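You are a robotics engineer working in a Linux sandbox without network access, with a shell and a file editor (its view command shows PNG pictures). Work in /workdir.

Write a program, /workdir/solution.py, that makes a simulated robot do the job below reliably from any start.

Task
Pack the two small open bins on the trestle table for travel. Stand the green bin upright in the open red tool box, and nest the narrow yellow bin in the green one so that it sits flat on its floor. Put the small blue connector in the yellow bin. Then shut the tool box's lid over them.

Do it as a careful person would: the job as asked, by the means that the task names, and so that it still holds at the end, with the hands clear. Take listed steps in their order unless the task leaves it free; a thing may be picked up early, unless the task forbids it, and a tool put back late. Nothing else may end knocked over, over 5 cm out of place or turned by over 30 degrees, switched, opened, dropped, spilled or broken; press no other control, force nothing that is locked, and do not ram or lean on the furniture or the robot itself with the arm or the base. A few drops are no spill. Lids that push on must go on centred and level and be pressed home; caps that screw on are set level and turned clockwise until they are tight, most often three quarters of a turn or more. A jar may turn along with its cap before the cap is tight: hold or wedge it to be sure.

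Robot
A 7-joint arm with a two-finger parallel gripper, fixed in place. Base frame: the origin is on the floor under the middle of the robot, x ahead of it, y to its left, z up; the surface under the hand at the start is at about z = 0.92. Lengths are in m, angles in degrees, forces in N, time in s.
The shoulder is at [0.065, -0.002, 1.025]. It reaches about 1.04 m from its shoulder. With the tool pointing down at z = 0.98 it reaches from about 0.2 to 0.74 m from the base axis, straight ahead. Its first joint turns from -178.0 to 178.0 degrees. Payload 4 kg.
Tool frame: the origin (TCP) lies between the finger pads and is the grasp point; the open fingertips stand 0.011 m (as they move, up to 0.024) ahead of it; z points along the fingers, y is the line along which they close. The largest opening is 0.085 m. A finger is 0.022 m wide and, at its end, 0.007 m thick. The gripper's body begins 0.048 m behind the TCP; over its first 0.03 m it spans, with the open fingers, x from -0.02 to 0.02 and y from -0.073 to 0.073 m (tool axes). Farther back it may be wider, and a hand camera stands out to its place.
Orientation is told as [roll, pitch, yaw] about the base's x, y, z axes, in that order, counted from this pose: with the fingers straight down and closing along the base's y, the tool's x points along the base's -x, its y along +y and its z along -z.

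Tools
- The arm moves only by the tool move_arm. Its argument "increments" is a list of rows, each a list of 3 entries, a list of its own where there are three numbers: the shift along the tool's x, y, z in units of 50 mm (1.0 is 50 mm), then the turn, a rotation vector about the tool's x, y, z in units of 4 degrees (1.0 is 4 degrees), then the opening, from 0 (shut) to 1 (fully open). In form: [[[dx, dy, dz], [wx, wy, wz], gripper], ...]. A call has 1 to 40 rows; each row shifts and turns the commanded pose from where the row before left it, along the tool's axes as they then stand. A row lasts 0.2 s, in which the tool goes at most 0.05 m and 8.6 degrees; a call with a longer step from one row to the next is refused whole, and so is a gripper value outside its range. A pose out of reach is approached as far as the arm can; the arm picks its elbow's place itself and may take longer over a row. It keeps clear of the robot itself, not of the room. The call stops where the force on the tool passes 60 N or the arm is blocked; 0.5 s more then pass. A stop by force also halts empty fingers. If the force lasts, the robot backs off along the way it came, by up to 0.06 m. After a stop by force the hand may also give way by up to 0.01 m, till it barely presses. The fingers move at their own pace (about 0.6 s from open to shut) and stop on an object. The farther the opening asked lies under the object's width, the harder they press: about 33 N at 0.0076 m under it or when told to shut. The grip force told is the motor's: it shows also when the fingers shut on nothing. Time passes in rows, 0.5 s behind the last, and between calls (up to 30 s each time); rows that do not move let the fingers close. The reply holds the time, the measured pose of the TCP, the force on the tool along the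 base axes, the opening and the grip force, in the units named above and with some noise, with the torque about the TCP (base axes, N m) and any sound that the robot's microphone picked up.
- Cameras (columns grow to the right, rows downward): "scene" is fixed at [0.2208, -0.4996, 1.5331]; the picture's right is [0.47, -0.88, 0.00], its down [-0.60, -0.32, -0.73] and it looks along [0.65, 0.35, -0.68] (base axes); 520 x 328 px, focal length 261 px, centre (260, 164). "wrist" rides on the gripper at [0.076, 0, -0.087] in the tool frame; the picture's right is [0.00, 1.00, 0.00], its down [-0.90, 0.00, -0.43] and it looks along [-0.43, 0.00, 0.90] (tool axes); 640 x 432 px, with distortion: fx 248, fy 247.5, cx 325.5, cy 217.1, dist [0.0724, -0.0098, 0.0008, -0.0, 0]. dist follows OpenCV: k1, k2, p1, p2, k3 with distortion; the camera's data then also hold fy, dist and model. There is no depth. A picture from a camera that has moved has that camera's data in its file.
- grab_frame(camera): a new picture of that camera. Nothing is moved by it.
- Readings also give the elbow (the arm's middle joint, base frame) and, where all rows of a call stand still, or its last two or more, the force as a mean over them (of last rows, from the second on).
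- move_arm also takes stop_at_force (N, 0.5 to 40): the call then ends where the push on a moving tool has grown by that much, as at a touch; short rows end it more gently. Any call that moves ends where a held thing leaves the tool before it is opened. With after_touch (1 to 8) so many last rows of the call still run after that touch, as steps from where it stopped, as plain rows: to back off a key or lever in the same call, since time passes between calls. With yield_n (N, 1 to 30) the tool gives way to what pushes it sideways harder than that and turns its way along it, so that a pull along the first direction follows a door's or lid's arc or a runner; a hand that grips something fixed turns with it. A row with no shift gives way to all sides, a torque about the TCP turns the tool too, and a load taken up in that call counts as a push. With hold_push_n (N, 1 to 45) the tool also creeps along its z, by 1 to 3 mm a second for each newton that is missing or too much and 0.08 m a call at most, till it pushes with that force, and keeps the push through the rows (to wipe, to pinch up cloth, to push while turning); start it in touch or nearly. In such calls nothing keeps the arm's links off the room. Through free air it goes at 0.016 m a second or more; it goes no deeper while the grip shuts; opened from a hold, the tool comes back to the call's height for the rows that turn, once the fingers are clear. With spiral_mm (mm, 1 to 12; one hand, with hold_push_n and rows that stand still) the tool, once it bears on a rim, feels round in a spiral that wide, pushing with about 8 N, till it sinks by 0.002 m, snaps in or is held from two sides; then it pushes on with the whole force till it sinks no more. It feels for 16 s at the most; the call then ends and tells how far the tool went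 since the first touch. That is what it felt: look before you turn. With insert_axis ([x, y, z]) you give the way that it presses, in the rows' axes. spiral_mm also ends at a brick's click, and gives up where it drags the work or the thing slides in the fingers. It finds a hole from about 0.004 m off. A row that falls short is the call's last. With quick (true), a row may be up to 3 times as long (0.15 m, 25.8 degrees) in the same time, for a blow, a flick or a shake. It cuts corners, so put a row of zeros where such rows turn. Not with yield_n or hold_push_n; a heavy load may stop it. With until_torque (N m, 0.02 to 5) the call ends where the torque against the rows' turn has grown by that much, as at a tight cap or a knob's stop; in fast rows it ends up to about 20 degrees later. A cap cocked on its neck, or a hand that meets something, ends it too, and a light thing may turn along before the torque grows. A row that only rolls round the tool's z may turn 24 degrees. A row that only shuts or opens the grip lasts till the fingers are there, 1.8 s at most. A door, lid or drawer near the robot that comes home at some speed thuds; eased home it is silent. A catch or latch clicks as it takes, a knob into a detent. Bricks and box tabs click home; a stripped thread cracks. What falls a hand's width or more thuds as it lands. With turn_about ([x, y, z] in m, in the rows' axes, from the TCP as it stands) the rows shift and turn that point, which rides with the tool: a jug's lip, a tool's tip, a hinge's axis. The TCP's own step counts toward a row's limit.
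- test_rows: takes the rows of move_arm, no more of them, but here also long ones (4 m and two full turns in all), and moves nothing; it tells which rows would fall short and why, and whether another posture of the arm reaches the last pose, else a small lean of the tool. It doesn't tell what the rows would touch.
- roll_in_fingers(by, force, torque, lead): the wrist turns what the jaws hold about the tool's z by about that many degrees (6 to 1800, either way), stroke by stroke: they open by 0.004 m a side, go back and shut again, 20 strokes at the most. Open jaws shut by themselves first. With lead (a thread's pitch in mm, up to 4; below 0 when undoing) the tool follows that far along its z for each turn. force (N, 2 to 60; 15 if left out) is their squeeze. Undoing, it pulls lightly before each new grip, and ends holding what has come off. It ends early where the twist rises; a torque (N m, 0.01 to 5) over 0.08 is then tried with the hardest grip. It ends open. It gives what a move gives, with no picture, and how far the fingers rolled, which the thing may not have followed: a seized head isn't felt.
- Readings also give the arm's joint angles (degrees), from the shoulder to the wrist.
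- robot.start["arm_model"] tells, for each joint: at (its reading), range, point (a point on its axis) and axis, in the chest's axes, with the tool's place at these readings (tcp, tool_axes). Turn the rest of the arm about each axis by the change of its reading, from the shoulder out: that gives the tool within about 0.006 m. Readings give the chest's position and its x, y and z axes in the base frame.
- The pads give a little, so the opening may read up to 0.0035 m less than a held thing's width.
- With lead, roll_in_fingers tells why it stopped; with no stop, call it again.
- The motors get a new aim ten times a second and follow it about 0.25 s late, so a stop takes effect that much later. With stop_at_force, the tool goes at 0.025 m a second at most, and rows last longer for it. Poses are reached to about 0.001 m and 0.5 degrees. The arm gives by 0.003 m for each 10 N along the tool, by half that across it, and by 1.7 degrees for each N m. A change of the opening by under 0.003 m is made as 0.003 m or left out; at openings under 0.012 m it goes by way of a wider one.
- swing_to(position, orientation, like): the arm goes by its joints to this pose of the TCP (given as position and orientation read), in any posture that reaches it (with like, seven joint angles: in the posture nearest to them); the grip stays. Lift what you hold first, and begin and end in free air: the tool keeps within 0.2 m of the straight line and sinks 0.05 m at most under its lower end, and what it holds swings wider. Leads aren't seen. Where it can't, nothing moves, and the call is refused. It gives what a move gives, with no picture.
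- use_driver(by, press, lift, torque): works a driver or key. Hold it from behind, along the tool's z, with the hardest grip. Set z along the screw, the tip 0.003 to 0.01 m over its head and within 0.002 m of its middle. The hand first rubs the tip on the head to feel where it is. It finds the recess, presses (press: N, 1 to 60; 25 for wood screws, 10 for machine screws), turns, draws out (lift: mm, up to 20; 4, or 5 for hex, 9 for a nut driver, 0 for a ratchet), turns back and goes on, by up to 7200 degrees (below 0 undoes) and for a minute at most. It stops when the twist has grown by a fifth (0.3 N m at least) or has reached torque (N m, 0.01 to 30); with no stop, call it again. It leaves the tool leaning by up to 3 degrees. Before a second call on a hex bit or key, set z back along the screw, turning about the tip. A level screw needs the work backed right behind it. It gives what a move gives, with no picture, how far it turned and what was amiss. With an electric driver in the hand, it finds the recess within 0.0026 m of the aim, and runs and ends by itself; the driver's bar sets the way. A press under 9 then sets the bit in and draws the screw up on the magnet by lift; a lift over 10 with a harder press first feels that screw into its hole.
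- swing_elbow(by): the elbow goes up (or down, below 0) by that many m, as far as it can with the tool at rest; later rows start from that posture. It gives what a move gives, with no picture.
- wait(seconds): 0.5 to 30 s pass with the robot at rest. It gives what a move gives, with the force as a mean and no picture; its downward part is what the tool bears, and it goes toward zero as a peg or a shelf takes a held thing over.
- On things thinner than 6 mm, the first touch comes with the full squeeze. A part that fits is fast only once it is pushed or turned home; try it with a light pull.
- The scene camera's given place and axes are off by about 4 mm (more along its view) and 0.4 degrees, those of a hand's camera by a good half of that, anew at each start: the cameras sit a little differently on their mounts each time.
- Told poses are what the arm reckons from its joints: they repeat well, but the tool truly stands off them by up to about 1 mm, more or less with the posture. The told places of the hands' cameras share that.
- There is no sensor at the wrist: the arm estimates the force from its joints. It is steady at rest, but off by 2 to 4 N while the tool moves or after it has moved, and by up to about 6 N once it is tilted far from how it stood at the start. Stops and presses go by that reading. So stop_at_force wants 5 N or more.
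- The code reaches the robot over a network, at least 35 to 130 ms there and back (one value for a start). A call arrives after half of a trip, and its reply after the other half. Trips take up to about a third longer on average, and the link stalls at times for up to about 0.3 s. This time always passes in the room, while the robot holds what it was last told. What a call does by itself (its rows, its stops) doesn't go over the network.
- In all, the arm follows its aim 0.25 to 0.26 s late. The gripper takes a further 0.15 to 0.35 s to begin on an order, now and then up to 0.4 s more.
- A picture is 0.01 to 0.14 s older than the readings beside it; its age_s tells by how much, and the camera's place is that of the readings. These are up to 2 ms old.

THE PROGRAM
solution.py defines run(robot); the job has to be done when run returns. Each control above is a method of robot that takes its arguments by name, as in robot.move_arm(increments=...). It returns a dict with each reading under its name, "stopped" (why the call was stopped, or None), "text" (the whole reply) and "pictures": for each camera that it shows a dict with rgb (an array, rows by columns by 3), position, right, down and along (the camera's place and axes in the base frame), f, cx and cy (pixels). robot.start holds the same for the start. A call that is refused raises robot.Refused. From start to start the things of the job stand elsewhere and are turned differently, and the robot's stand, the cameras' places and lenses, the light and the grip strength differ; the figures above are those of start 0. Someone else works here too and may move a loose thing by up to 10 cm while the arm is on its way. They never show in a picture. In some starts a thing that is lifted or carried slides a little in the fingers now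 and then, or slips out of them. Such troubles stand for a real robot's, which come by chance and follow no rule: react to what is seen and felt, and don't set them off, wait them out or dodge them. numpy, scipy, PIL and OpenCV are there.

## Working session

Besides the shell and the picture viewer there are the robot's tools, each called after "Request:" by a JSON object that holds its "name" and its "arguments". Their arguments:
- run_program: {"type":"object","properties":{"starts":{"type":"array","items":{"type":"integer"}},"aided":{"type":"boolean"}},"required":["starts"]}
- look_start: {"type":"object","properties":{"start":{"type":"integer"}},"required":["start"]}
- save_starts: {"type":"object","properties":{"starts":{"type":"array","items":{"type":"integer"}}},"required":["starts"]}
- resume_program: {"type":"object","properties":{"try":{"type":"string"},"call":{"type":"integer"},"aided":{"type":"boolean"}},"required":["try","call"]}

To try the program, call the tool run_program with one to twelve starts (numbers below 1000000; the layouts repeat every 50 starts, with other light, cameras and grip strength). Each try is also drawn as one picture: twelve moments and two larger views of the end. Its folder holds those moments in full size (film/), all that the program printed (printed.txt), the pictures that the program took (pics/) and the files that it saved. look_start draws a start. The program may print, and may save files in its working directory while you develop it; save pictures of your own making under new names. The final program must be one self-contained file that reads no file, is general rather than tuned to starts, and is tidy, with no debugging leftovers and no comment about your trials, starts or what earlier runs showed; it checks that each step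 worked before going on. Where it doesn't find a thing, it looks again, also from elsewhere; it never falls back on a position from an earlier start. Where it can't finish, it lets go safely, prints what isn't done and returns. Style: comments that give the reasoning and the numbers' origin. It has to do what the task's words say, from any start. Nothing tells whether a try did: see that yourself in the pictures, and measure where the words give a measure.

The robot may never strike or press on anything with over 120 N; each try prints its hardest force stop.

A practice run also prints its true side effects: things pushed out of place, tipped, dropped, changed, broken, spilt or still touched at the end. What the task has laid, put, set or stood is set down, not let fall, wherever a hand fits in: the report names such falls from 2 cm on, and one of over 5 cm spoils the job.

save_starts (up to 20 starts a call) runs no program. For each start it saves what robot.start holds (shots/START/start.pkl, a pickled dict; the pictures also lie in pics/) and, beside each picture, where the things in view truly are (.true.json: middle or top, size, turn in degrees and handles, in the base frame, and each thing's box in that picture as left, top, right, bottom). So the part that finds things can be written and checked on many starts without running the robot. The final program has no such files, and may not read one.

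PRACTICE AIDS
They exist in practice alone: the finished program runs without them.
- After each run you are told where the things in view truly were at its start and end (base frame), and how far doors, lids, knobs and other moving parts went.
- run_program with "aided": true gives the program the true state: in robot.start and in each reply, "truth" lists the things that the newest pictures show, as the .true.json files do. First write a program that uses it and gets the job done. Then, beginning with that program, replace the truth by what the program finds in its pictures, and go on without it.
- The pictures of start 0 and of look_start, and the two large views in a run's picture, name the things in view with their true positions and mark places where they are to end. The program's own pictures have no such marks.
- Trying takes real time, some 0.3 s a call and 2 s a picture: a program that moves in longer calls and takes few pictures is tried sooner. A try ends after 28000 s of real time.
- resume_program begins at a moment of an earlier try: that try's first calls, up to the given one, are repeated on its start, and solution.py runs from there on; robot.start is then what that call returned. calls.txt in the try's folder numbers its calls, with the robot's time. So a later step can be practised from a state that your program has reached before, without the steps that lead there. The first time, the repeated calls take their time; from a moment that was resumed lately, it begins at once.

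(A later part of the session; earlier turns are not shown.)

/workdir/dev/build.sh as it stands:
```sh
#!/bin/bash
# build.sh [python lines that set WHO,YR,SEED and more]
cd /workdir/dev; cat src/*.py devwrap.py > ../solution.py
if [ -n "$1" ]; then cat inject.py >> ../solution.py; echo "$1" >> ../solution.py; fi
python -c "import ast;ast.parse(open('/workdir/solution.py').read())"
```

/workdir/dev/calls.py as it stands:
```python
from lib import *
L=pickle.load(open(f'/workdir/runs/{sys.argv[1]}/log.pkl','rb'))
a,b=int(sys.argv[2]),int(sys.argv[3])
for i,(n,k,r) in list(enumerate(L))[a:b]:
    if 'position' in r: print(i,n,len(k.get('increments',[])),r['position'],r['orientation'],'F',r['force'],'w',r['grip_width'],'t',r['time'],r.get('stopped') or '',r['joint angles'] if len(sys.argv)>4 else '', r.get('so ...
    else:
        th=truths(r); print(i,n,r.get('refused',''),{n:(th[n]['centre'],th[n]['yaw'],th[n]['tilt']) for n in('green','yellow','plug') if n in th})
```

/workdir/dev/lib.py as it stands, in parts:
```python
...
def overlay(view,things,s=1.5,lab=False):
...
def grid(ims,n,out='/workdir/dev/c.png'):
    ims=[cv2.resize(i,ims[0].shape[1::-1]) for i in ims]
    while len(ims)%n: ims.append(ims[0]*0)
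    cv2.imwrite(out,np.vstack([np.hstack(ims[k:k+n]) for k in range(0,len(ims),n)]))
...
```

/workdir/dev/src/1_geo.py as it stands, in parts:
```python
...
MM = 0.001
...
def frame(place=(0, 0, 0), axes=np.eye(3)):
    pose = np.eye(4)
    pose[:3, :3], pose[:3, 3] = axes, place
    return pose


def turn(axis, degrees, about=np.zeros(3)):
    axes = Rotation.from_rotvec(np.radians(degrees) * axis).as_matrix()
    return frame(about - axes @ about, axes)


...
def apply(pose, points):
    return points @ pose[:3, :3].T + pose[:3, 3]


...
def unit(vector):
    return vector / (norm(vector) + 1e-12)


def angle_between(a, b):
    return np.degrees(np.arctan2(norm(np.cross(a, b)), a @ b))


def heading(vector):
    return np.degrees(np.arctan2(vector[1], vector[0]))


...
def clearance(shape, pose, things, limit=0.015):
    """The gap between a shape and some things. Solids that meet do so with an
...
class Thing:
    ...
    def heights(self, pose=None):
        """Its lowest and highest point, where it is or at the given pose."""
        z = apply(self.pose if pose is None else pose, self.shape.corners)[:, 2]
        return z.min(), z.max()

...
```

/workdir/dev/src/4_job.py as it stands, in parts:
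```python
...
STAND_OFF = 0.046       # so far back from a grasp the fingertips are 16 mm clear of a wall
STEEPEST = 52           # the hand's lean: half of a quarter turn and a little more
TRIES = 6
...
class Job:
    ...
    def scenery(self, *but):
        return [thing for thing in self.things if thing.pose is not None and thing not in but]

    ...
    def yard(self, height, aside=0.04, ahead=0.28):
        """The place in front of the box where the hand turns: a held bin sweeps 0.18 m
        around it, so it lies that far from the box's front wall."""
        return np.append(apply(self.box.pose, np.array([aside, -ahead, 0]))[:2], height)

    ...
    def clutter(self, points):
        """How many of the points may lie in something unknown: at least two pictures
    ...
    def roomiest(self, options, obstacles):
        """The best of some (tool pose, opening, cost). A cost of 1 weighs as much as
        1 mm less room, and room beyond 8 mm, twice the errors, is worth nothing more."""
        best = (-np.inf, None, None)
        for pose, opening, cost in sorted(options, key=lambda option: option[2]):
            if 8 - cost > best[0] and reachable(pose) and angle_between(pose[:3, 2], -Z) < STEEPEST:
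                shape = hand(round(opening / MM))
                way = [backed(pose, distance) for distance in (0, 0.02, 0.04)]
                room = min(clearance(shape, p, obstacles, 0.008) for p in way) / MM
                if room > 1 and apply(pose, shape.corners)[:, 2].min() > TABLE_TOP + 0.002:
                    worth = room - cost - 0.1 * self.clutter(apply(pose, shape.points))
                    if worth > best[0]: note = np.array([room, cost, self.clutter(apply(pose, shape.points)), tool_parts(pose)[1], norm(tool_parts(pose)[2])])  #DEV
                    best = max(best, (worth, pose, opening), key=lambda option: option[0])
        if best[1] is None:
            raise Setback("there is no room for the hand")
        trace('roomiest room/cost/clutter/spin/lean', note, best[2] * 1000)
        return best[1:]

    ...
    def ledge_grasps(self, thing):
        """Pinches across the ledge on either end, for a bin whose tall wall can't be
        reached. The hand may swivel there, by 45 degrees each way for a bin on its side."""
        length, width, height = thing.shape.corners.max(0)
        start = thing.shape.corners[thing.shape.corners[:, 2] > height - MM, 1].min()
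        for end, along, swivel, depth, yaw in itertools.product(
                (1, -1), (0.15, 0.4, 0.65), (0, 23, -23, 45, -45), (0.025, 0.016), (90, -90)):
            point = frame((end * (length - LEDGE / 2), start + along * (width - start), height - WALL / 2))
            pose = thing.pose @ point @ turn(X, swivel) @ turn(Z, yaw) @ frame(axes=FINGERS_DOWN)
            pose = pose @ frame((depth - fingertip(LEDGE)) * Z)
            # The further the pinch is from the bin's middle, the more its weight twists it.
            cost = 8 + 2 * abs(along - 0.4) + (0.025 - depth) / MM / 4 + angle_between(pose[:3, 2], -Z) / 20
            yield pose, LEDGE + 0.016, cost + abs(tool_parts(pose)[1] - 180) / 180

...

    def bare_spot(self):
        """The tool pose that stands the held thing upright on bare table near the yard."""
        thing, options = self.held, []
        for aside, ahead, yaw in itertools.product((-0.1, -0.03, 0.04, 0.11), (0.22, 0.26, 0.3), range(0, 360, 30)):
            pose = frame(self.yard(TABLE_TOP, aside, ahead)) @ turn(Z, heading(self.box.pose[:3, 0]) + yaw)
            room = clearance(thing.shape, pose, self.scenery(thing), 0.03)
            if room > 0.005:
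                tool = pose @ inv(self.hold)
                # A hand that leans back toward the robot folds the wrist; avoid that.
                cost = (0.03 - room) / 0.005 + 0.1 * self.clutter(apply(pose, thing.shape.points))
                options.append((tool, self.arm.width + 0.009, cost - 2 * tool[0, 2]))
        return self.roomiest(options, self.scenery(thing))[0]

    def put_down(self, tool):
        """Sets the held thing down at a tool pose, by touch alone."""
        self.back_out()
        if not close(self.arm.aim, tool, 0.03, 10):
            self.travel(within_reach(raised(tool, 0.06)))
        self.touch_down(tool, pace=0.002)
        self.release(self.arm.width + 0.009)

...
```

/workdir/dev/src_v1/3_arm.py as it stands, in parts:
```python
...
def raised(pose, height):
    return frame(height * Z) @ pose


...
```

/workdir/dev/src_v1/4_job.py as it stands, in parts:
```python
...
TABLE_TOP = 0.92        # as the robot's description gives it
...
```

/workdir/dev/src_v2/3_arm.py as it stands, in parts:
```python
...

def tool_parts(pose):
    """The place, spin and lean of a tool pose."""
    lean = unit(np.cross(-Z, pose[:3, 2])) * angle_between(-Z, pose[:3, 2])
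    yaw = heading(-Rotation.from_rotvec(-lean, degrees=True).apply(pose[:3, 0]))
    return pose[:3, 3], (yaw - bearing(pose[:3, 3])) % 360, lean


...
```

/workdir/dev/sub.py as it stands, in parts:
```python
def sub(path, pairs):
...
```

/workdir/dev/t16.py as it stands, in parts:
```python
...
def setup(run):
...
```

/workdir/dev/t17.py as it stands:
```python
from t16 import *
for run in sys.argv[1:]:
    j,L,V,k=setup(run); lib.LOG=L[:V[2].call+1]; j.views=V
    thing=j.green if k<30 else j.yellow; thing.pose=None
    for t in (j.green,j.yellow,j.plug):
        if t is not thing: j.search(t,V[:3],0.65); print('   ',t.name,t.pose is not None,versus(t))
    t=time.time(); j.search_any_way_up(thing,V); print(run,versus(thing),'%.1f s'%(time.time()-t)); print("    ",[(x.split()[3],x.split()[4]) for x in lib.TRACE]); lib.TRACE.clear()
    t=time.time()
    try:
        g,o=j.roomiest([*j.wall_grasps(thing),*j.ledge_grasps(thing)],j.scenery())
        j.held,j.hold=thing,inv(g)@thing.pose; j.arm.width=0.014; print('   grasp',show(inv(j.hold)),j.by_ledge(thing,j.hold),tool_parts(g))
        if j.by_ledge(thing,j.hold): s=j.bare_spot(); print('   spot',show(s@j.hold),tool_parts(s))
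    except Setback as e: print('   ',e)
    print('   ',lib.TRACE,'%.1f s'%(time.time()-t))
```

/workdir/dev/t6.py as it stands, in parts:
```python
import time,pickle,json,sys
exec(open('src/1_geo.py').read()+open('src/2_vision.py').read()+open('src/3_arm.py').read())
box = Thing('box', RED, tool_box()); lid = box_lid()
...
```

```bash
cd /workdir/dev; python - <<'EOF'
from sub import sub
sub('4_job.py',[
("reached. The hand may swivel there, by 45 degrees each way for a bin on its side.","reached. The hand may swivel there, so that even a bin on its side can be taken."),
("(0, 23, -23, 45, -45), (0.025","range(-66, 67, 22), (0.025"),
("""            cost = 8 + 2 * abs(along - 0.4) + (0.025 - depth) / MM / 4 + angle_between(pose[:3, 2], -Z) / 20
""","""            cost = 8 + 2 * abs(along - 0.4) + (0.025 - depth) / MM / 4 + max(abs(swivel), lean_of(pose)) / 10
"""),
("angle_between(pose[:3, 2], -Z) < STEEPEST","lean_of(pose) < STEEPEST + 1"),
("STEEPEST = 52           # the hand's lean: half of a quarter turn and a little more","STEEPEST = 45           # the hand's lean at which its camera comes down to its fingertips"),
(("    def bare_spot(self","    def put_down("),'''    def bare_spot(self):
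        """The tool pose that stands the held thing on bare table near the yard. Where
        the hand can't lean far enough, a bin is set on its edge and rocks upright."""
        thing, options = self.held, []
        for aside, ahead, yaw in itertools.product((-0.1, -0.03, 0.04, 0.11), (0.22, 0.26, 0.3), range(0, 360, 30)):
            pose = frame(self.yard(TABLE_TOP, aside, ahead)) @ turn(Z, heading(self.box.pose[:3, 0]) + yaw)
            room = clearance(thing.shape, pose, self.scenery(thing), 0.03)
            if room > 0.005:
                tool = pose @ inv(self.hold)
                tool = turn(unit(np.cross(Z, tool[:3, 2])), max(lean_of(tool) - STEEPEST, 0), pose[:3, 3]) @ tool
                tool = raised(tool, TABLE_TOP - thing.heights(tool @ self.hold)[0])
                # A leaning hand is kept over the yard, which is known to be free.
                astray = norm((apply(tool, -0.15 * Z) - self.yard(0))[:2])
                cost = (0.03 - room) / 0.005 + astray / 0.03 + 0.1 * self.clutter(apply(pose, thing.shape.points))
                options.append((tool, self.arm.width + 0.009, cost))
        return self.roomiest(options, self.scenery(thing))[0]

'''),
])
sub('3_arm.py',[
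("def tool_parts(pose):","""def lean_of(pose):
    return angle_between(-Z, pose[:3, 2])


def tool_parts(pose):"""),
("unit(np.cross(-Z, pose[:3, 2])) * angle_between(-Z, pose[:3, 2])","unit(np.cross(-Z, pose[:3, 2])) * lean_of(pose)")])
EOF
sed -i 's/print("    ",\[(x.split.*lib.TRACE\]); //' t17.py
python t17.py 013_start{18,20} > /tmp/a.txt 2>&1 & python t17.py 013_start24; wait; cat /tmp/a.txt; ./build.sh "WHO=['green','yellow']; YR=(-0.16,-0.04); SEED=1"
```

```text
    green bin False 
    blue connector True err [1.3 0.1 -0.0] yaw 179.2 tilt 0.0/0
013_start24 err [0.0 -0.1 0.1] yaw 0.0 tilt 90.0/90 20.1 s
   grasp [-76.  -12.1  52.8 -86.6  86.6  56.2] True (array([ 0.39, -0.13,  0.97]), np.float64(183.85897009061512), array([ -7.  , -22.96,   0.  ]))
   spot [421.1  49.5 932.5 -20.5  -5.5  29.9] (array([0.35, 0.02, 0.99]), np.float64(116.78371885364652), array([38.87, 22.68, -0.  ]))
    ['49 roomiest room/cost/clutter/spin/lean [8.0 15.1 0.0 183.9 24.0] 30.00', '49 roomiest room/cost/clutter/spin/lean [8.0 0.6 0.0 116.8 45.0] 23.00'] 0.4 s
    yellow bin True err [-0.9 -1.1 0.6] yaw 0.3 tilt 0.0/0
    blue connector False 
013_start18 err [-1.9 0.1 0.2] yaw 0.7 tilt 90.0/90 11.5 s
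   grasp [-91.  -26.5  77.8 -86.6  86.6  56.2] True (array([ 0.46, -0.07,  1.02]), np.float64(191.85459091989605), array([  0.72, -23.99,   0.  ]))
   spot [378.8  99.  946.9 -16.4 -16.5  89.2] (array([0.38, 0.01, 1.03]), np.float64(178.87557165719957), array([-0.25, 45.  ,  0.  ]))
    ['26 roomiest room/cost/clutter/spin/lean [8.0 15.2 0.0 191.9 24.0] 30.00', '26 roomiest room/cost/clutter/spin/lean [8.0 3.2 2.0 178.9 45.0] 23.00'] 0.4 s
    yellow bin True err [-0.7 -0.6 0.6] yaw -0.1 tilt 0.0/0
    blue connector True err [1.0 -1.7 0.0] yaw -5.2 tilt 0.0/0
013_start20 err [-2.7 0.4 0.9] yaw 0.3 tilt 35.1/33 6.8 s
   grasp [  91.     2.6   77.6  101.5 -101.5   41. ] True (array([0.69, 0.01, 1.04]), np.float64(179.02046241884292), array([ 0.18, -8.92,  0.  ]))
   spot [ 419.6   48.5  920.    -0.     0.  -149.9] (array([0.34, 0.  , 1.  ]), np.float64(300.0222460550567), array([38.06, 22.08, -0.  ]))
    ['26 roomiest room/cost/clutter/spin/lean [7.2 12.4 0.0 179.0 8.9] 30.00', '26 roomiest room/cost/clutter/spin/lean [8.0 2.2 4.0 300.0 44.0] 23.00'] 0.4 s
```

Request:
{"name": "run_program", "arguments": {"starts": [18,19,20,24,27], "aided": true}}

```text
start 18: the program ran to its end; ended at 390 s after 184 calls; force stops 0; side effects: none; picture: runs/014_start18/film.png
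truly, at the start (base frame, m): parts bin middle [0.438, 0.099, 0.96], turned 88.0 degrees; red tool box inside top [0.68, 0.0, 0.927], turned -90.0 degrees; parts bin middle [0.414, -0.055, 0.947], turned -180.0 degrees; battery connector middle [0.602, -0.261, 0.932], turned 62.0 degrees; red tool box lid middle [0.828, 0.0, 1.105], turned to 100.0 degrees (shut 0.0, open 100.0); red tool box latch middle [0.57, -0.135, 0.994], turned to 80.0 degrees (shut 0.0, open 80.0); battery lead middle [0.321, -0.269, 0.93], turned -90.0 degrees; satellite antenna middle [0.44, -0.3, 0.949], turned -90.0 degrees; red tool box middle [0.67, 0.0, 0.964], turned -90.0 degrees; hexacopter fifth motor middle [0.629, 0.252, 1.039], turned to 0.0 degrees (shut 0.0, open 360.0); hexacopter fourth motor middle [0.274, 0.361, 1.044], turned to 0.0 degrees (shut 0.0, open 360.0); far right folding arm middle [0.606, 0.313, 1.195], turned to -0.0 degrees (shut 0.0, open 72.0); right folding arm middle [0.331, 0.405, 1.193], turned to -0.0 degrees (shut 0.0, open 70.0)
truly, at the end (base frame, m): red tool box lid middle [0.678, 0.0, 1.036], turned to -0.0 degrees (shut 0.0, open 100.0); red tool box latch middle [0.57, -0.135, 0.994], turned to 80.0 degrees (shut 0.0, open 80.0); satellite antenna middle [0.44, -0.3, 0.949], turned -90.0 degrees; battery lead middle [0.321, -0.269, 0.93], turned -90.0 degrees; red tool box middle [0.67, 0.0, 0.964], turned -90.0 degrees; hexacopter fifth motor middle [0.629, 0.252, 1.039], turned to 0.0 degrees (shut 0.0, open 360.0); far right folding arm middle [0.606, 0.313, 1.195], turned to -0.0 degrees (shut 0.0, open 72.0); hexacopter fourth motor middle [0.274, 0.361, 1.044], turned to 0.0 degrees (shut 0.0, open 360.0)
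truly, parts that move: red tool box lid turns from 0 (shut) to 100 (open) degrees: 100 at the start, -0 to 100 on the way, -0 at the end; red tool box latch turns from 0 (shut) to 80 (open) degrees: 80 at the start, 80 to 80 on the way, 80 at the end; hexacopter fifth motor turns from 0 (shut) to 360 (open) degrees: 0 at the start, 0 to 0 on the way, 0 at the end; hexacopter fourth motor turns from 0 (shut) to 360 (open) degrees: 0 at the start, 0 to 0 on the way, 0 at the end; far right folding arm turns from 0 (shut) to 72 (open) degrees: -0 at the start, -0 to -0 on the way, -0 at the end; right folding arm turns from 0 (shut) to 70 (open) degrees: -0 at the start, -0 to -0 on the way, -0 at the end; flat blue case latch turns from 0 (shut) to 80 (open) degrees: -0 at the start, -0 to -0 on the way, -0 at the end; far left folding arm turns from 0 (shut) to 64 (open) degrees: -0 at the start, -0 to -0 on the way, -0 at the end
Trying again: the held thing left the tool.
Trying again: the green bin had to be stood on the table first.
Trying again: the held thing left the tool.
Done.

start 19: the program ran to its end; ended at 92 s after 59 calls; force stops 0; side effects: g bin was dropped, not set down; parts bin was let fall 5 cm into its place; picture: runs/014_start19/film.png
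truly, at the start (base frame, m): parts bin middle [0.388, 0.049, 0.96], turned -154.0 degrees; red tool box inside top [0.68, -0.1, 0.927], turned -90.0 degrees; parts bin middle [0.302, -0.227, 0.947], turned 108.0 degrees; battery connector middle [0.483, -0.137, 0.932], turned 166.0 degrees; red tool box lid middle [0.828, -0.1, 1.105], turned to 100.0 degrees (shut 0.0, open 100.0); red tool box latch middle [0.57, -0.235, 0.994], turned to 80.0 degrees (shut 0.0, open 80.0); red tool box middle [0.67, -0.1, 0.964], turned -90.0 degrees; hexacopter fifth motor middle [0.629, 0.152, 1.039], turned to 0.0 degrees (shut 0.0, open 360.0); far right folding arm middle [0.606, 0.213, 1.195], turned to -0.0 degrees (shut 0.0, open 72.0); satellite antenna middle [0.44, -0.4, 0.949], turned -90.0 degrees; battery lead middle [0.321, -0.369, 0.93], turned -90.0 degrees; hexacopter fourth motor middle [0.274, 0.261, 1.044], turned to 0.0 degrees (shut 0.0, open 360.0); right folding arm middle [0.331, 0.305, 1.193], turned to -0.0 degrees (shut 0.0, open 70.0)
truly, at the end (base frame, m): parts bin middle [0.592, -0.12, 1.047], turned 86.0 degrees; red tool box inside top [0.68, -0.1, 0.927], turned -90.0 degrees; parts bin middle [0.302, -0.227, 0.947], turned 108.0 degrees; battery connector middle [0.483, -0.137, 0.932], turned 166.0 degrees; red tool box lid middle [0.828, -0.1, 1.105], turned to 100.0 degrees (shut 0.0, open 100.0); red tool box middle [0.67, -0.1, 0.964], turned -90.0 degrees; red tool box latch middle [0.57, -0.235, 0.994], turned to 80.0 degrees (shut 0.0, open 80.0); hexacopter fifth motor middle [0.629, 0.152, 1.039], turned to 0.0 degrees (shut 0.0, open 360.0); far right folding arm middle [0.606, 0.213, 1.195], turned to -0.0 degrees (shut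 0.0, open 72.0)
truly, parts that move: red tool box lid turns from 0 (shut) to 100 (open) degrees: 100 at the start, 100 to 100 on the way, 100 at the end; red tool box latch turns from 0 (shut) to 80 (open) degrees: 80 at the start, 80 to 80 on the way, 80 at the end; hexacopter fifth motor turns from 0 (shut) to 360 (open) degrees: 0 at the start, 0 to 0 on the way, 0 at the end; far right folding arm turns from 0 (shut) to 72 (open) degrees: -0 at the start, -0 to -0 on the way, -0 at the end; hexacopter fourth motor turns from 0 (shut) to 360 (open) degrees: 0 at the start, 0 to 0 on the way, 0 at the end; right folding arm turns from 0 (shut) to 70 (open) degrees: -0 at the start, -0 to -0 on the way, -0 at the end
Trying again: the held thing left the tool.
Trying again: the arm fell short of its aim.
Trying again: the arm fell short of its aim.
Trying again: the arm fell short of its aim.
Trying again: the arm fell short of its aim.
Trying again: the arm fell short of its aim.
Giving up: the arm fell short of its aim.
Not done: the green bin is not in the red tool box; the yellow bin is not in the green bin; the blue connector is not in the yellow bin; the lid is not shut.

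start 20: the program ran to its end; ended at 276 s after 139 calls; force stops 0; side effects: none; picture: runs/014_start20/film.png
truly, at the start (base frame, m): parts bin middle [0.39, 0.032, 0.96], turned 180.0 degrees; red tool box inside top [0.68, -0.05, 0.927], turned -90.0 degrees; parts bin middle [0.303, -0.151, 0.947], turned -106.0 degrees; battery connector middle [0.649, -0.318, 0.932], turned 86.0 degrees; red tool box lid middle [0.828, -0.05, 1.105], turned to 100.0 degrees (shut 0.0, open 100.0); red tool box latch middle [0.57, -0.185, 0.994], turned to 80.0 degrees (shut 0.0, open 80.0); battery lead middle [0.321, -0.319, 0.93], turned -90.0 degrees; satellite antenna middle [0.44, -0.35, 0.949], turned -90.0 degrees; red tool box middle [0.67, -0.05, 0.964], turned -90.0 degrees; hexacopter fifth motor middle [0.629, 0.202, 1.039], turned to 0.0 degrees (shut 0.0, open 360.0); hexacopter fourth motor middle [0.274, 0.311, 1.044], turned to 0.0 degrees (shut 0.0, open 360.0); far right folding arm middle [0.606, 0.263, 1.195], turned to -0.0 degrees (shut 0.0, open 72.0); right folding arm middle [0.331, 0.355, 1.193], turned to -0.0 degrees (shut 0.0, open 70.0)
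truly, at the end (base frame, m): red tool box lid middle [0.678, -0.05, 1.036], turned to -0.0 degrees (shut 0.0, open 100.0); red tool box latch middle [0.57, -0.185, 0.994], turned to 80.0 degrees (shut 0.0, open 80.0); satellite antenna middle [0.44, -0.35, 0.949], turned -90.0 degrees; battery lead middle [0.321, -0.319, 0.93], turned -90.0 degrees; red tool box middle [0.67, -0.05, 0.964], turned -90.0 degrees; hexacopter fifth motor middle [0.629, 0.202, 1.039], turned to 0.0 degrees (shut 0.0, open 360.0); hexacopter fourth motor middle [0.274, 0.311, 1.044], turned to 0.0 degrees (shut 0.0, open 360.0)
truly, parts that move: red tool box lid turns from 0 (shut) to 100 (open) degrees: 100 at the start, -0 to 100 on the way, -0 at the end; red tool box latch turns from 0 (shut) to 80 (open) degrees: 80 at the start, 80 to 80 on the way, 80 at the end; hexacopter fifth motor turns from 0 (shut) to 360 (open) degrees: 0 at the start, 0 to 0 on the way, 0 at the end; hexacopter fourth motor turns from 0 (shut) to 360 (open) degrees: 0 at the start, 0 to 0 on the way, 0 at the end; far right folding arm turns from 0 (shut) to 72 (open) degrees: -0 at the start, -0 to -0 on the way, -0 at the end; right folding arm turns from 0 (shut) to 70 (open) degrees: -0 at the start, -0 to -0 on the way, -0 at the end; flat blue case latch turns from 0 (shut) to 80 (open) degrees: -0 at the start, -0 to -0 on the way, -0 at the end; far left folding arm turns from 0 (shut) to 64 (open) degrees: -0 at the start, -0 to -0 on the way, -0 at the end
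Trying again: the held thing left the tool.
Trying again: the held thing left the tool.
Done.

start 24: the program ran to its end; ended at 346 s after 162 calls; force stops 0; side effects: none; picture: runs/014_start24/film.png
truly, at the start (base frame, m): parts bin middle [0.439, 0.026, 0.96], turned 83.0 degrees; red tool box inside top [0.68, -0.05, 0.927], turned -90.0 degrees; parts bin middle [0.46, -0.227, 0.947], turned -179.0 degrees; battery connector middle [0.53, -0.15, 0.932], turned -51.0 degrees; red tool box lid middle [0.828, -0.05, 1.105], turned to 100.0 degrees (shut 0.0, open 100.0); red tool box latch middle [0.57, -0.185, 0.994], turned to 80.0 degrees (shut 0.0, open 80.0); battery lead middle [0.321, -0.319, 0.93], turned -90.0 degrees; red tool box middle [0.67, -0.05, 0.964], turned -90.0 degrees; satellite antenna middle [0.44, -0.35, 0.949], turned -90.0 degrees; hexacopter fifth motor middle [0.629, 0.202, 1.039], turned to 0.0 degrees (shut 0.0, open 360.0); hexacopter fourth motor middle [0.274, 0.311, 1.044], turned to 0.0 degrees (shut 0.0, open 360.0); far right folding arm middle [0.606, 0.263, 1.195], turned to -0.0 degrees (shut 0.0, open 72.0); right folding arm middle [0.331, 0.355, 1.193], turned to -0.0 degrees (shut 0.0, open 70.0)
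truly, at the end (base frame, m): parts bin middle [0.685, -0.05, 0.967], turned 91.0 degrees; red tool box inside top [0.68, -0.05, 0.927], turned -90.0 degrees; parts bin middle [0.696, -0.048, 0.958], turned 91.0 degrees; battery connector middle [0.701, -0.027, 0.947], turned 1.0 degrees; red tool box lid middle [0.828, -0.05, 1.105], turned to 100.0 degrees (shut 0.0, open 100.0); red tool box latch middle [0.57, -0.185, 0.994], turned to 80.0 degrees (shut 0.0, open 80.0); satellite antenna middle [0.44, -0.35, 0.949], turned -90.0 degrees; battery lead middle [0.321, -0.319, 0.93], turned -90.0 degrees; red tool box middle [0.67, -0.05, 0.964], turned -90.0 degrees; hexacopter fifth motor middle [0.629, 0.202, 1.039], turned to 0.0 degrees (shut 0.0, open 360.0); far right folding arm middle [0.606, 0.263, 1.195], turned to -0.0 degrees (shut 0.0, open 72.0); hexacopter fourth motor middle [0.274, 0.311, 1.044], turned to 0.0 degrees (shut 0.0, open 360.0)
truly, parts that move: red tool box lid turns from 0 (shut) to 100 (open) degrees: 100 at the start, 100 to 100 on the way, 100 at the end; red tool box latch turns from 0 (shut) to 80 (open) degrees: 80 at the start, 80 to 80 on the way, 80 at the end; hexacopter fifth motor turns from 0 (shut) to 360 (open) degrees: 0 at the start, 0 to 0 on the way, 0 at the end; hexacopter fourth motor turns from 0 (shut) to 360 (open) degrees: 0 at the start, 0 to 0 on the way, 0 at the end; far right folding arm turns from 0 (shut) to 72 (open) degrees: -0 at the start, -0 to -0 on the way, -0 at the end; right folding arm turns from 0 (shut) to 70 (open) degrees: -0 at the start, -0 to -0 on the way, -0 at the end; flat blue case latch turns from 0 (shut) to 80 (open) degrees: -0 at the start, -0 to -0 on the way, -0 at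 the end; hexacopter sixth motor turns from 0 (shut) to 360 (open) degrees: 0 at the start, 0 to 0 on the way, 0 at the end
Trying again: the held thing left the tool.
Trying again: the yellow bin had to be stood on the table first.
Done.

start 27: the program ran to its end; ended at 281 s after 139 calls; force stops 0; side effects: none; picture: runs/014_start27/film.png
truly, at the start (base frame, m): parts bin middle [0.346, 0.024, 0.96], turned 86.0 degrees; red tool box inside top [0.68, -0.1, 0.927], turned -90.0 degrees; parts bin middle [0.431, -0.17, 0.947], turned 20.0 degrees; battery connector middle [0.47, -0.274, 0.932], turned 36.0 degrees; red tool box lid middle [0.828, -0.1, 1.105], turned to 100.0 degrees (shut 0.0, open 100.0); red tool box latch middle [0.57, -0.235, 0.994], turned to 80.0 degrees (shut 0.0, open 80.0); red tool box middle [0.67, -0.1, 0.964], turned -90.0 degrees; hexacopter fifth motor middle [0.629, 0.152, 1.039], turned to 0.0 degrees (shut 0.0, open 360.0); far right folding arm middle [0.606, 0.213, 1.195], turned to -0.0 degrees (shut 0.0, open 72.0); satellite antenna middle [0.44, -0.4, 0.949], turned -90.0 degrees; battery lead middle [0.321, -0.369, 0.93], turned -90.0 degrees; hexacopter fourth motor middle [0.274, 0.261, 1.044], turned to 0.0 degrees (shut 0.0, open 360.0); right folding arm middle [0.331, 0.305, 1.193], turned to -0.0 degrees (shut 0.0, open 70.0)
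truly, at the end (base frame, m): parts bin middle [0.685, -0.101, 0.967], turned 91.0 degrees; parts bin middle [0.697, -0.099, 0.958], turned 91.0 degrees; battery connector middle [0.697, -0.098, 0.947], turned -164.0 degrees; red tool box lid middle [0.828, -0.1, 1.105], turned to 100.0 degrees (shut 0.0, open 100.0); red tool box latch middle [0.57, -0.235, 0.994], turned to 80.0 degrees (shut 0.0, open 80.0); satellite antenna middle [0.44, -0.4, 0.949], turned -90.0 degrees; battery lead middle [0.321, -0.369, 0.93], turned -90.0 degrees; red tool box middle [0.67, -0.1, 0.964], turned -90.0 degrees; far right folding arm middle [0.606, 0.213, 1.195], turned to -0.0 degrees (shut 0.0, open 72.0); hexacopter fourth motor middle [0.274, 0.261, 1.044], turned to 0.0 degrees (shut 0.0, open 360.0); right folding arm middle [0.331, 0.305, 1.193], turned to -0.0 degrees (shut 0.0, open 70.0)
truly, parts that move: red tool box lid turns from 0 (shut) to 100 (open) degrees: 100 at the start, 100 to 100 on the way, 100 at the end; red tool box latch turns from 0 (shut) to 80 (open) degrees: 80 at the start, 80 to 80 on the way, 80 at the end; hexacopter fifth motor turns from 0 (shut) to 360 (open) degrees: 0 at the start, 0 to 0 on the way, 0 at the end; far right folding arm turns from 0 (shut) to 72 (open) degrees: -0 at the start, -0 to -0 on the way, -0 at the end; hexacopter fourth motor turns from 0 (shut) to 360 (open) degrees: 0 at the start, 0 to 0 on the way, 0 at the end; right folding arm turns from 0 (shut) to 70 (open) degrees: -0 at the start, -0 to -0 on the way, -0 at the end; far left folding arm turns from 0 (shut) to 64 (open) degrees: -0 at the start, -0 to -0 on the way, -0 at the end
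Trying again: the held thing left the tool.
Done.
```

```bash
cd /workdir/dev; python summ.py 014; python calls.py 014_start19 17 40 q | cut -c1-220; grep -v " fit " ../runs/014_start19/trace.txt | head -20
```

```text
014_start18 g z0.967 t0 y z0.958 t0 p z0.947 t0 d1 | down -10.81 -0.14* 1.44* 2.41* | room 15 10 15 15 15 15 15 | rm 8.0 8.0 8.0 8.0 8.0 8.0 8.0 4.5 | lid ['99.42', '93.60', '98.80', '0.50']
     18 SETBACK the held thing left the tool [0.5189, 0.0362, 1.1338] t 52.2
     62 SETBACK the green bin had to be stood on the table first [0.2608, 0.0569, 1.1086] t 152.9
     82 SETBACK the held thing left the tool [0.4105, 0.0851, 1.1323] t 193.9
014_start19 g z1.047 t0 y z0.947 t0 p z0.932 t0 d202 | down  | room  | rm 8.0 | lid ['113.09']
     18 SETBACK the held thing left the tool [0.5228, -0.1189, 1.1343] t 41.3
     32 SETBACK the arm fell short of its aim [0.6242, -0.1133, 1.1689] t 64.9
     37 SETBACK the arm fell short of its aim [0.6443, -0.1101, 1.1681] t 69.8
     42 SETBACK the arm fell short of its aim [0.6679, -0.1074, 1.1692] t 74.9
     47 SETBACK the arm fell short of its aim [0.6874, -0.1042, 1.1699] t 80.1
     52 SETBACK the arm fell short of its aim [0.706, -0.1019, 1.1696] t 85.6
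     57 SETBACK the arm fell short of its aim [0.7278, -0.0995, 1.1681] t 91.5
014_start20 g z0.967 t0 y z0.958 t0 p z0.947 t0 d1 | down 2.17* 1.06* | room 15 10 15 15 15 13 | rm 8.0 8.0 8.0 8.0 8.0 8.0 4.5 | lid ['99.96', '95.74', '0.31']
     22 SETBACK the held thing left the tool [0.6121, -0.0498, 1.0683] t 47.0
     66 SETBACK the held thing left the tool [0.5318, -0.0658, 1.1114] t 138.4
014_start24 g z0.967 t0 y z0.958 t0 p z0.947 t0 d22 | down -3.18* 2.03* 3.82* 1.05* | room 15 8 15 15 15 15 12 | rm 8.0 8.0 8.0 8.0 8.0 6.5 3.4 | lid ['91.32', '85.00', '-0.00']
     41 SETBACK the held thing left the tool [0.5339, -0.0684, 1.1133] t 85.4
     85 SETBACK the yellow bin had to be stood on the table first [0.2947, -0.0015, 1.1102] t 194.8
014_start27 g z0.967 t0 y z0.958 t0 p z0.947 t0 d1 | down -1.83* -0.79* 3.45* | room 15 10 15 15 15 15 | rm 8.0 8.0 8.0 8.0 4.5 | lid ['91.66', '-0.00']
     18 SETBACK the held thing left the tool [0.52, -0.0648, 1.1333] t 39.8
17 grab_frame  {'green': ([0.388, 0.048, 0.974], -154.0, 1), 'yellow': ([0.302, -0.227, 0.947], 108.0, 0), 'plug': ([0.483, -0.137, 0.932], 166.0, 0)}
18 move_arm 31 [0.5228, -0.1189, 1.1343] [0.0, -0.2, 86.0] F [-0.7, 0.9, 1.3] w 0.0 t 41.3 the held thing left the tool [-6.9, 23.1, 13.6, 61.5, -5.5, 96.0, -75.2] 
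19 move_arm 2 [0.5228, -0.1189, 1.1343] [0.0, -0.2, 86.0] F [-0.7, 0.8, 1.2] w 0.0 t 42.2  [-6.9, 23.1, 13.6, 61.5, -5.5, 96.0, -75.2] 
20 move_arm 7 [0.4009, -0.1413, 1.1699] [-0.2, 0.1, 78.2] F [-0.4, -0.5, -0.6] w 0.0 t 44.2  [-8.9, 7.4, 16.5, 76.0, -2.1, 96.7, -76.7] 
21 move_arm 10 [0.4012, -0.1414, 1.1701] [0.0, 0.0, 7.6] F [0.9, -0.4, -0.7] w 0.0 t 46.7  [-3.9, 7.7, 22.8, 75.8, -3.0, 97.1, -146.3] 
22 grab_frame  {'green': ([0.592, -0.12, 1.047], 86.0, 0), 'yellow': ([0.302, -0.227, 0.947], 108.0, 0), 'plug': ([0.483, -0.137, 0.932], 166.0, 0)}
23 move_arm 9 [0.4019, -0.141, 1.1701] [0.0, 0.3, 68.0] F [0.1, 0.3, -0.4] w 0.0 t 49.3  [-8.0, 7.7, 17.4, 75.7, -2.0, 97.0, -87.0] 
24 grab_frame  {'green': ([0.592, -0.12, 1.047], 86.0, 0), 'yellow': ([0.302, -0.227, 0.947], 108.0, 0), 'plug': ([0.483, -0.137, 0.932], 166.0, 0)}
25 move_arm 13 [0.4014, -0.1415, 1.1701] [0.2, 0.0, 158.0] F [0.2, -0.4, 0.1] w 0.0 t 52.6  [-14.5, 7.7, 9.7, 75.5, -1.1, 97.0, 2.0] 
26 grab_frame  {'green': ([0.592, -0.12, 1.047], 86.0, 0), 'yellow': ([0.302, -0.227, 0.947], 108.0, 0), 'plug': ([0.483, -0.137, 0.932], 166.0, 0)}
27 move_arm 13 [0.4017, -0.1412, 1.17] [0.0, 0.0, -112.2] F [0.9, -1.1, 0.1] w 0.0 t 55.9  [-20.9, 7.8, 2.2, 75.3, -0.3, 96.8, 90.8] 
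28 grab_frame  {'green': ([0.592, -0.12, 1.047], 86.0, 0), 'yellow': ([0.302, -0.227, 0.947], 108.0, 0), 'plug': ([0.483, -0.137, 0.932], 166.0, 0)}
29 move_arm 27 [0.6154, -0.1139, 1.1686] [0.2, -0.4, -101.5] F [1.3, -1.0, 0.7] w 0.0 t 61.9  [-11.6, 43.0, -0.5, 19.4, 0.8, 117.4, 90.2] 
30 wait 0 [0.6151, -0.1144, 1.1693] [0.3, -0.4, -101.5] F [1.2, -0.7, 0.8] w 0.0 t 63.0  [-11.6, 42.9, -0.5, 19.5, 0.8, 117.3, 90.2] 
31 move_arm 19 [0.6243, -0.1132, 1.1691] [1.3, 0.1, -101.5] F [0.8, -0.6, -0.2] w 0.0 t 63.9  [-10.2, 44.1, 8.1, 17.1, -6.6, 117.7, 91.4] 
32 wait 0 [0.6242, -0.1133, 1.1689] [1.3, 0.1, -101.5] F [0.5, -0.6, 0.0] w 0.0 t 64.9  [-10.3, 44.0, 8.0, 17.1, -6.6, 117.7, 91.4] 
33 move_arm 2 [0.6243, -0.1133, 1.1689] [1.3, 0.1, -101.5] F [0.5, -0.4, -0.2] w 0.0 t 65.8  [-10.3, 44.0, 8.0, 17.1, -6.6, 117.7, 91.4] 
34 move_arm 20 [0.6419, -0.1104, 1.169] [3.5, 0.0, -100.7] F [0.0, -0.5, 1.1] w 0.0 t 67.0  [-10.8, 46.3, 0.3, 12.6, -0.2, 117.6, 90.2] 
35 wait 0 [0.6418, -0.1104, 1.1692] [3.5, 0.0, -100.7] F [-0.1, -0.5, 1.1] w 0.0 t 68.0  [-10.8, 46.3, 0.3, 12.6, -0.2, 117.6, 90.2] 
36 move_arm 18 [0.6444, -0.11, 1.1682] [3.5, 0.0, -100.7] F [-0.1, -1.0, 1.0] w 0.0 t 68.8  [-10.8, 47.3, 0.3, 10.6, -0.3, 118.6, 90.1] 
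37 wait 0 [0.6443, -0.1101, 1.1681] [3.5, 0.0, -100.7] F [-0.2, -1.1, 1.0] w 0.0 t 69.8  [-10.8, 47.3, 0.3, 10.6, -0.3, 118.6, 90.1] 
38 move_arm 2 [0.6443, -0.1101, 1.1681] [3.5, 0.0, -100.7] F [-0.2, -1.0, 0.9] w 0.0 t 70.7  [-10.8, 47.3, 0.3, 10.6, -0.3, 118.5, 90.2] 
39 move_arm 20 [0.6672, -0.1068, 1.1701] [7.1, -0.1, -100.0] F [0.1, -0.9, -0.4] w 0.0 t 72.1  [-10.1, 49.3, 0.3, 6.3, -0.3, 117.4, 90.2] 
9 survey [1.9 0.8 2.8 0.1 -0.2 -0.1] [68.4 80.4 87.5] err [1.3 -1.1 -0.4] yaw -0.0 tilt 0.0/0
9 roomiest room/cost/clutter/spin/lean [8.0 0.2 4.0 208.8 0.0] 24.00
15 grip 4.00
17 hold [-0.7 -72.6 76.9 0.3 -179.9 -0.0] 4.00
17 INJECT green [21.7 -86.1 177.1]
18 SETBACK the held thing left the tool
28 lid 100 113.09
32 SETBACK the arm fell short of its aim
37 SETBACK the arm fell short of its aim
42 SETBACK the arm fell short of its aim
47 SETBACK the arm fell short of its aim
52 SETBACK the arm fell short of its aim
57 SETBACK the arm fell short of its aim
```

```bash
cd /workdir/dev; grep -h "fit red\|fit lid\| lid " ../runs/014_start{19,24,27}/trace.txt | awk '$1<50 || /lid/' | cut -c1-150; cat > t20.py <<'EOF'
from t16 import *
ims=[]
for run in sys.argv[1:]:
    j,L,V,k=setup(run); ims+=[overlay(v,j.things,0.6) for v in V[:4]]
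grid(ims,4)
EOF
python t20.py 014_start19 014_start24
```

```text
28 fit red to 0.30 170 [-0.1 0.1 0.1 0.0 0.0 0.0] err [1.4 -1.0 -0.3] yaw 0.0 tilt 0.0/0
28 fit red to 0.97 82 [-6.9 -1.6 0.0 0.0 0.0 -1.7] err [301.5 44.9 -0.5] yaw 175.3 tilt 0.0/0
28 fit lid 0.56 29 [0.0 -0.0 0.0 -13.1 -0.0 0.0] 
28 fit lid 0.56 29 [0.0 -0.0 0.0 -13.1 -0.0 0.0] 
28 lid 100 113.09
21 fit red to 0.94 60 [-0.0 -1.7 -0.0 0.0 0.0 -0.3] err [-0.3 0.5 -0.3] yaw -0.0 tilt 0.0/0
23 fit red to 0.49 37 [-0.0 1.4 0.0 0.0 0.0 1.1] err [1.0 0.3 -0.3] yaw 1.1 tilt 0.0/0
51 fit lid 0.95 54 [0.0 0.0 -0.0 8.7 -0.0 0.0] 
51 fit lid 0.22 102 [0.0 0.0 0.0 -1.0 0.0 -0.0] 
51 lid 0 91.32
95 fit lid 0.57 54 [0.0 0.0 -0.0 6.3 0.0 0.0] 
95 fit lid 0.19 107 [0.0 0.0 0.0 -1.1 -0.0 0.0] 
95 lid 0 85.00
160 fit lid 0.23 67 [0.0 0.0 0.0 -1.5 -0.0 -0.0] 
160 fit lid 0.23 67 [0.0 0.0 0.0 -1.5 -0.0 -0.0] 
160 lid 0 -0.00
28 fit red to 0.46 272 [0.6 0.7 -0.0 0.0 0.0 -0.1] err [0.2 -0.2 -0.5] yaw 0.0 tilt 0.0/0
28 fit red to 0.20 79 [3.1 -4.3 -0.0 0.0 0.0 -1.3] err [20.8 -8.2 -0.5] yaw -9.3 tilt 0.0/0
28 fit lid 0.98 53 [0.0 0.0 0.0 8.3 -0.0 -0.0] 
28 fit lid 0.13 61 [0.0 0.0 0.0 -0.6 -0.0 -0.0] 
28 lid 0 91.66
137 fit lid 0.21 59 [0.0 0.0 0.0 -1.4 0.0 -0.0] 
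137 fit lid 0.21 59 [0.0 0.0 0.0 -1.4 0.0 -0.0] 
137 lid 0 -0.00
```

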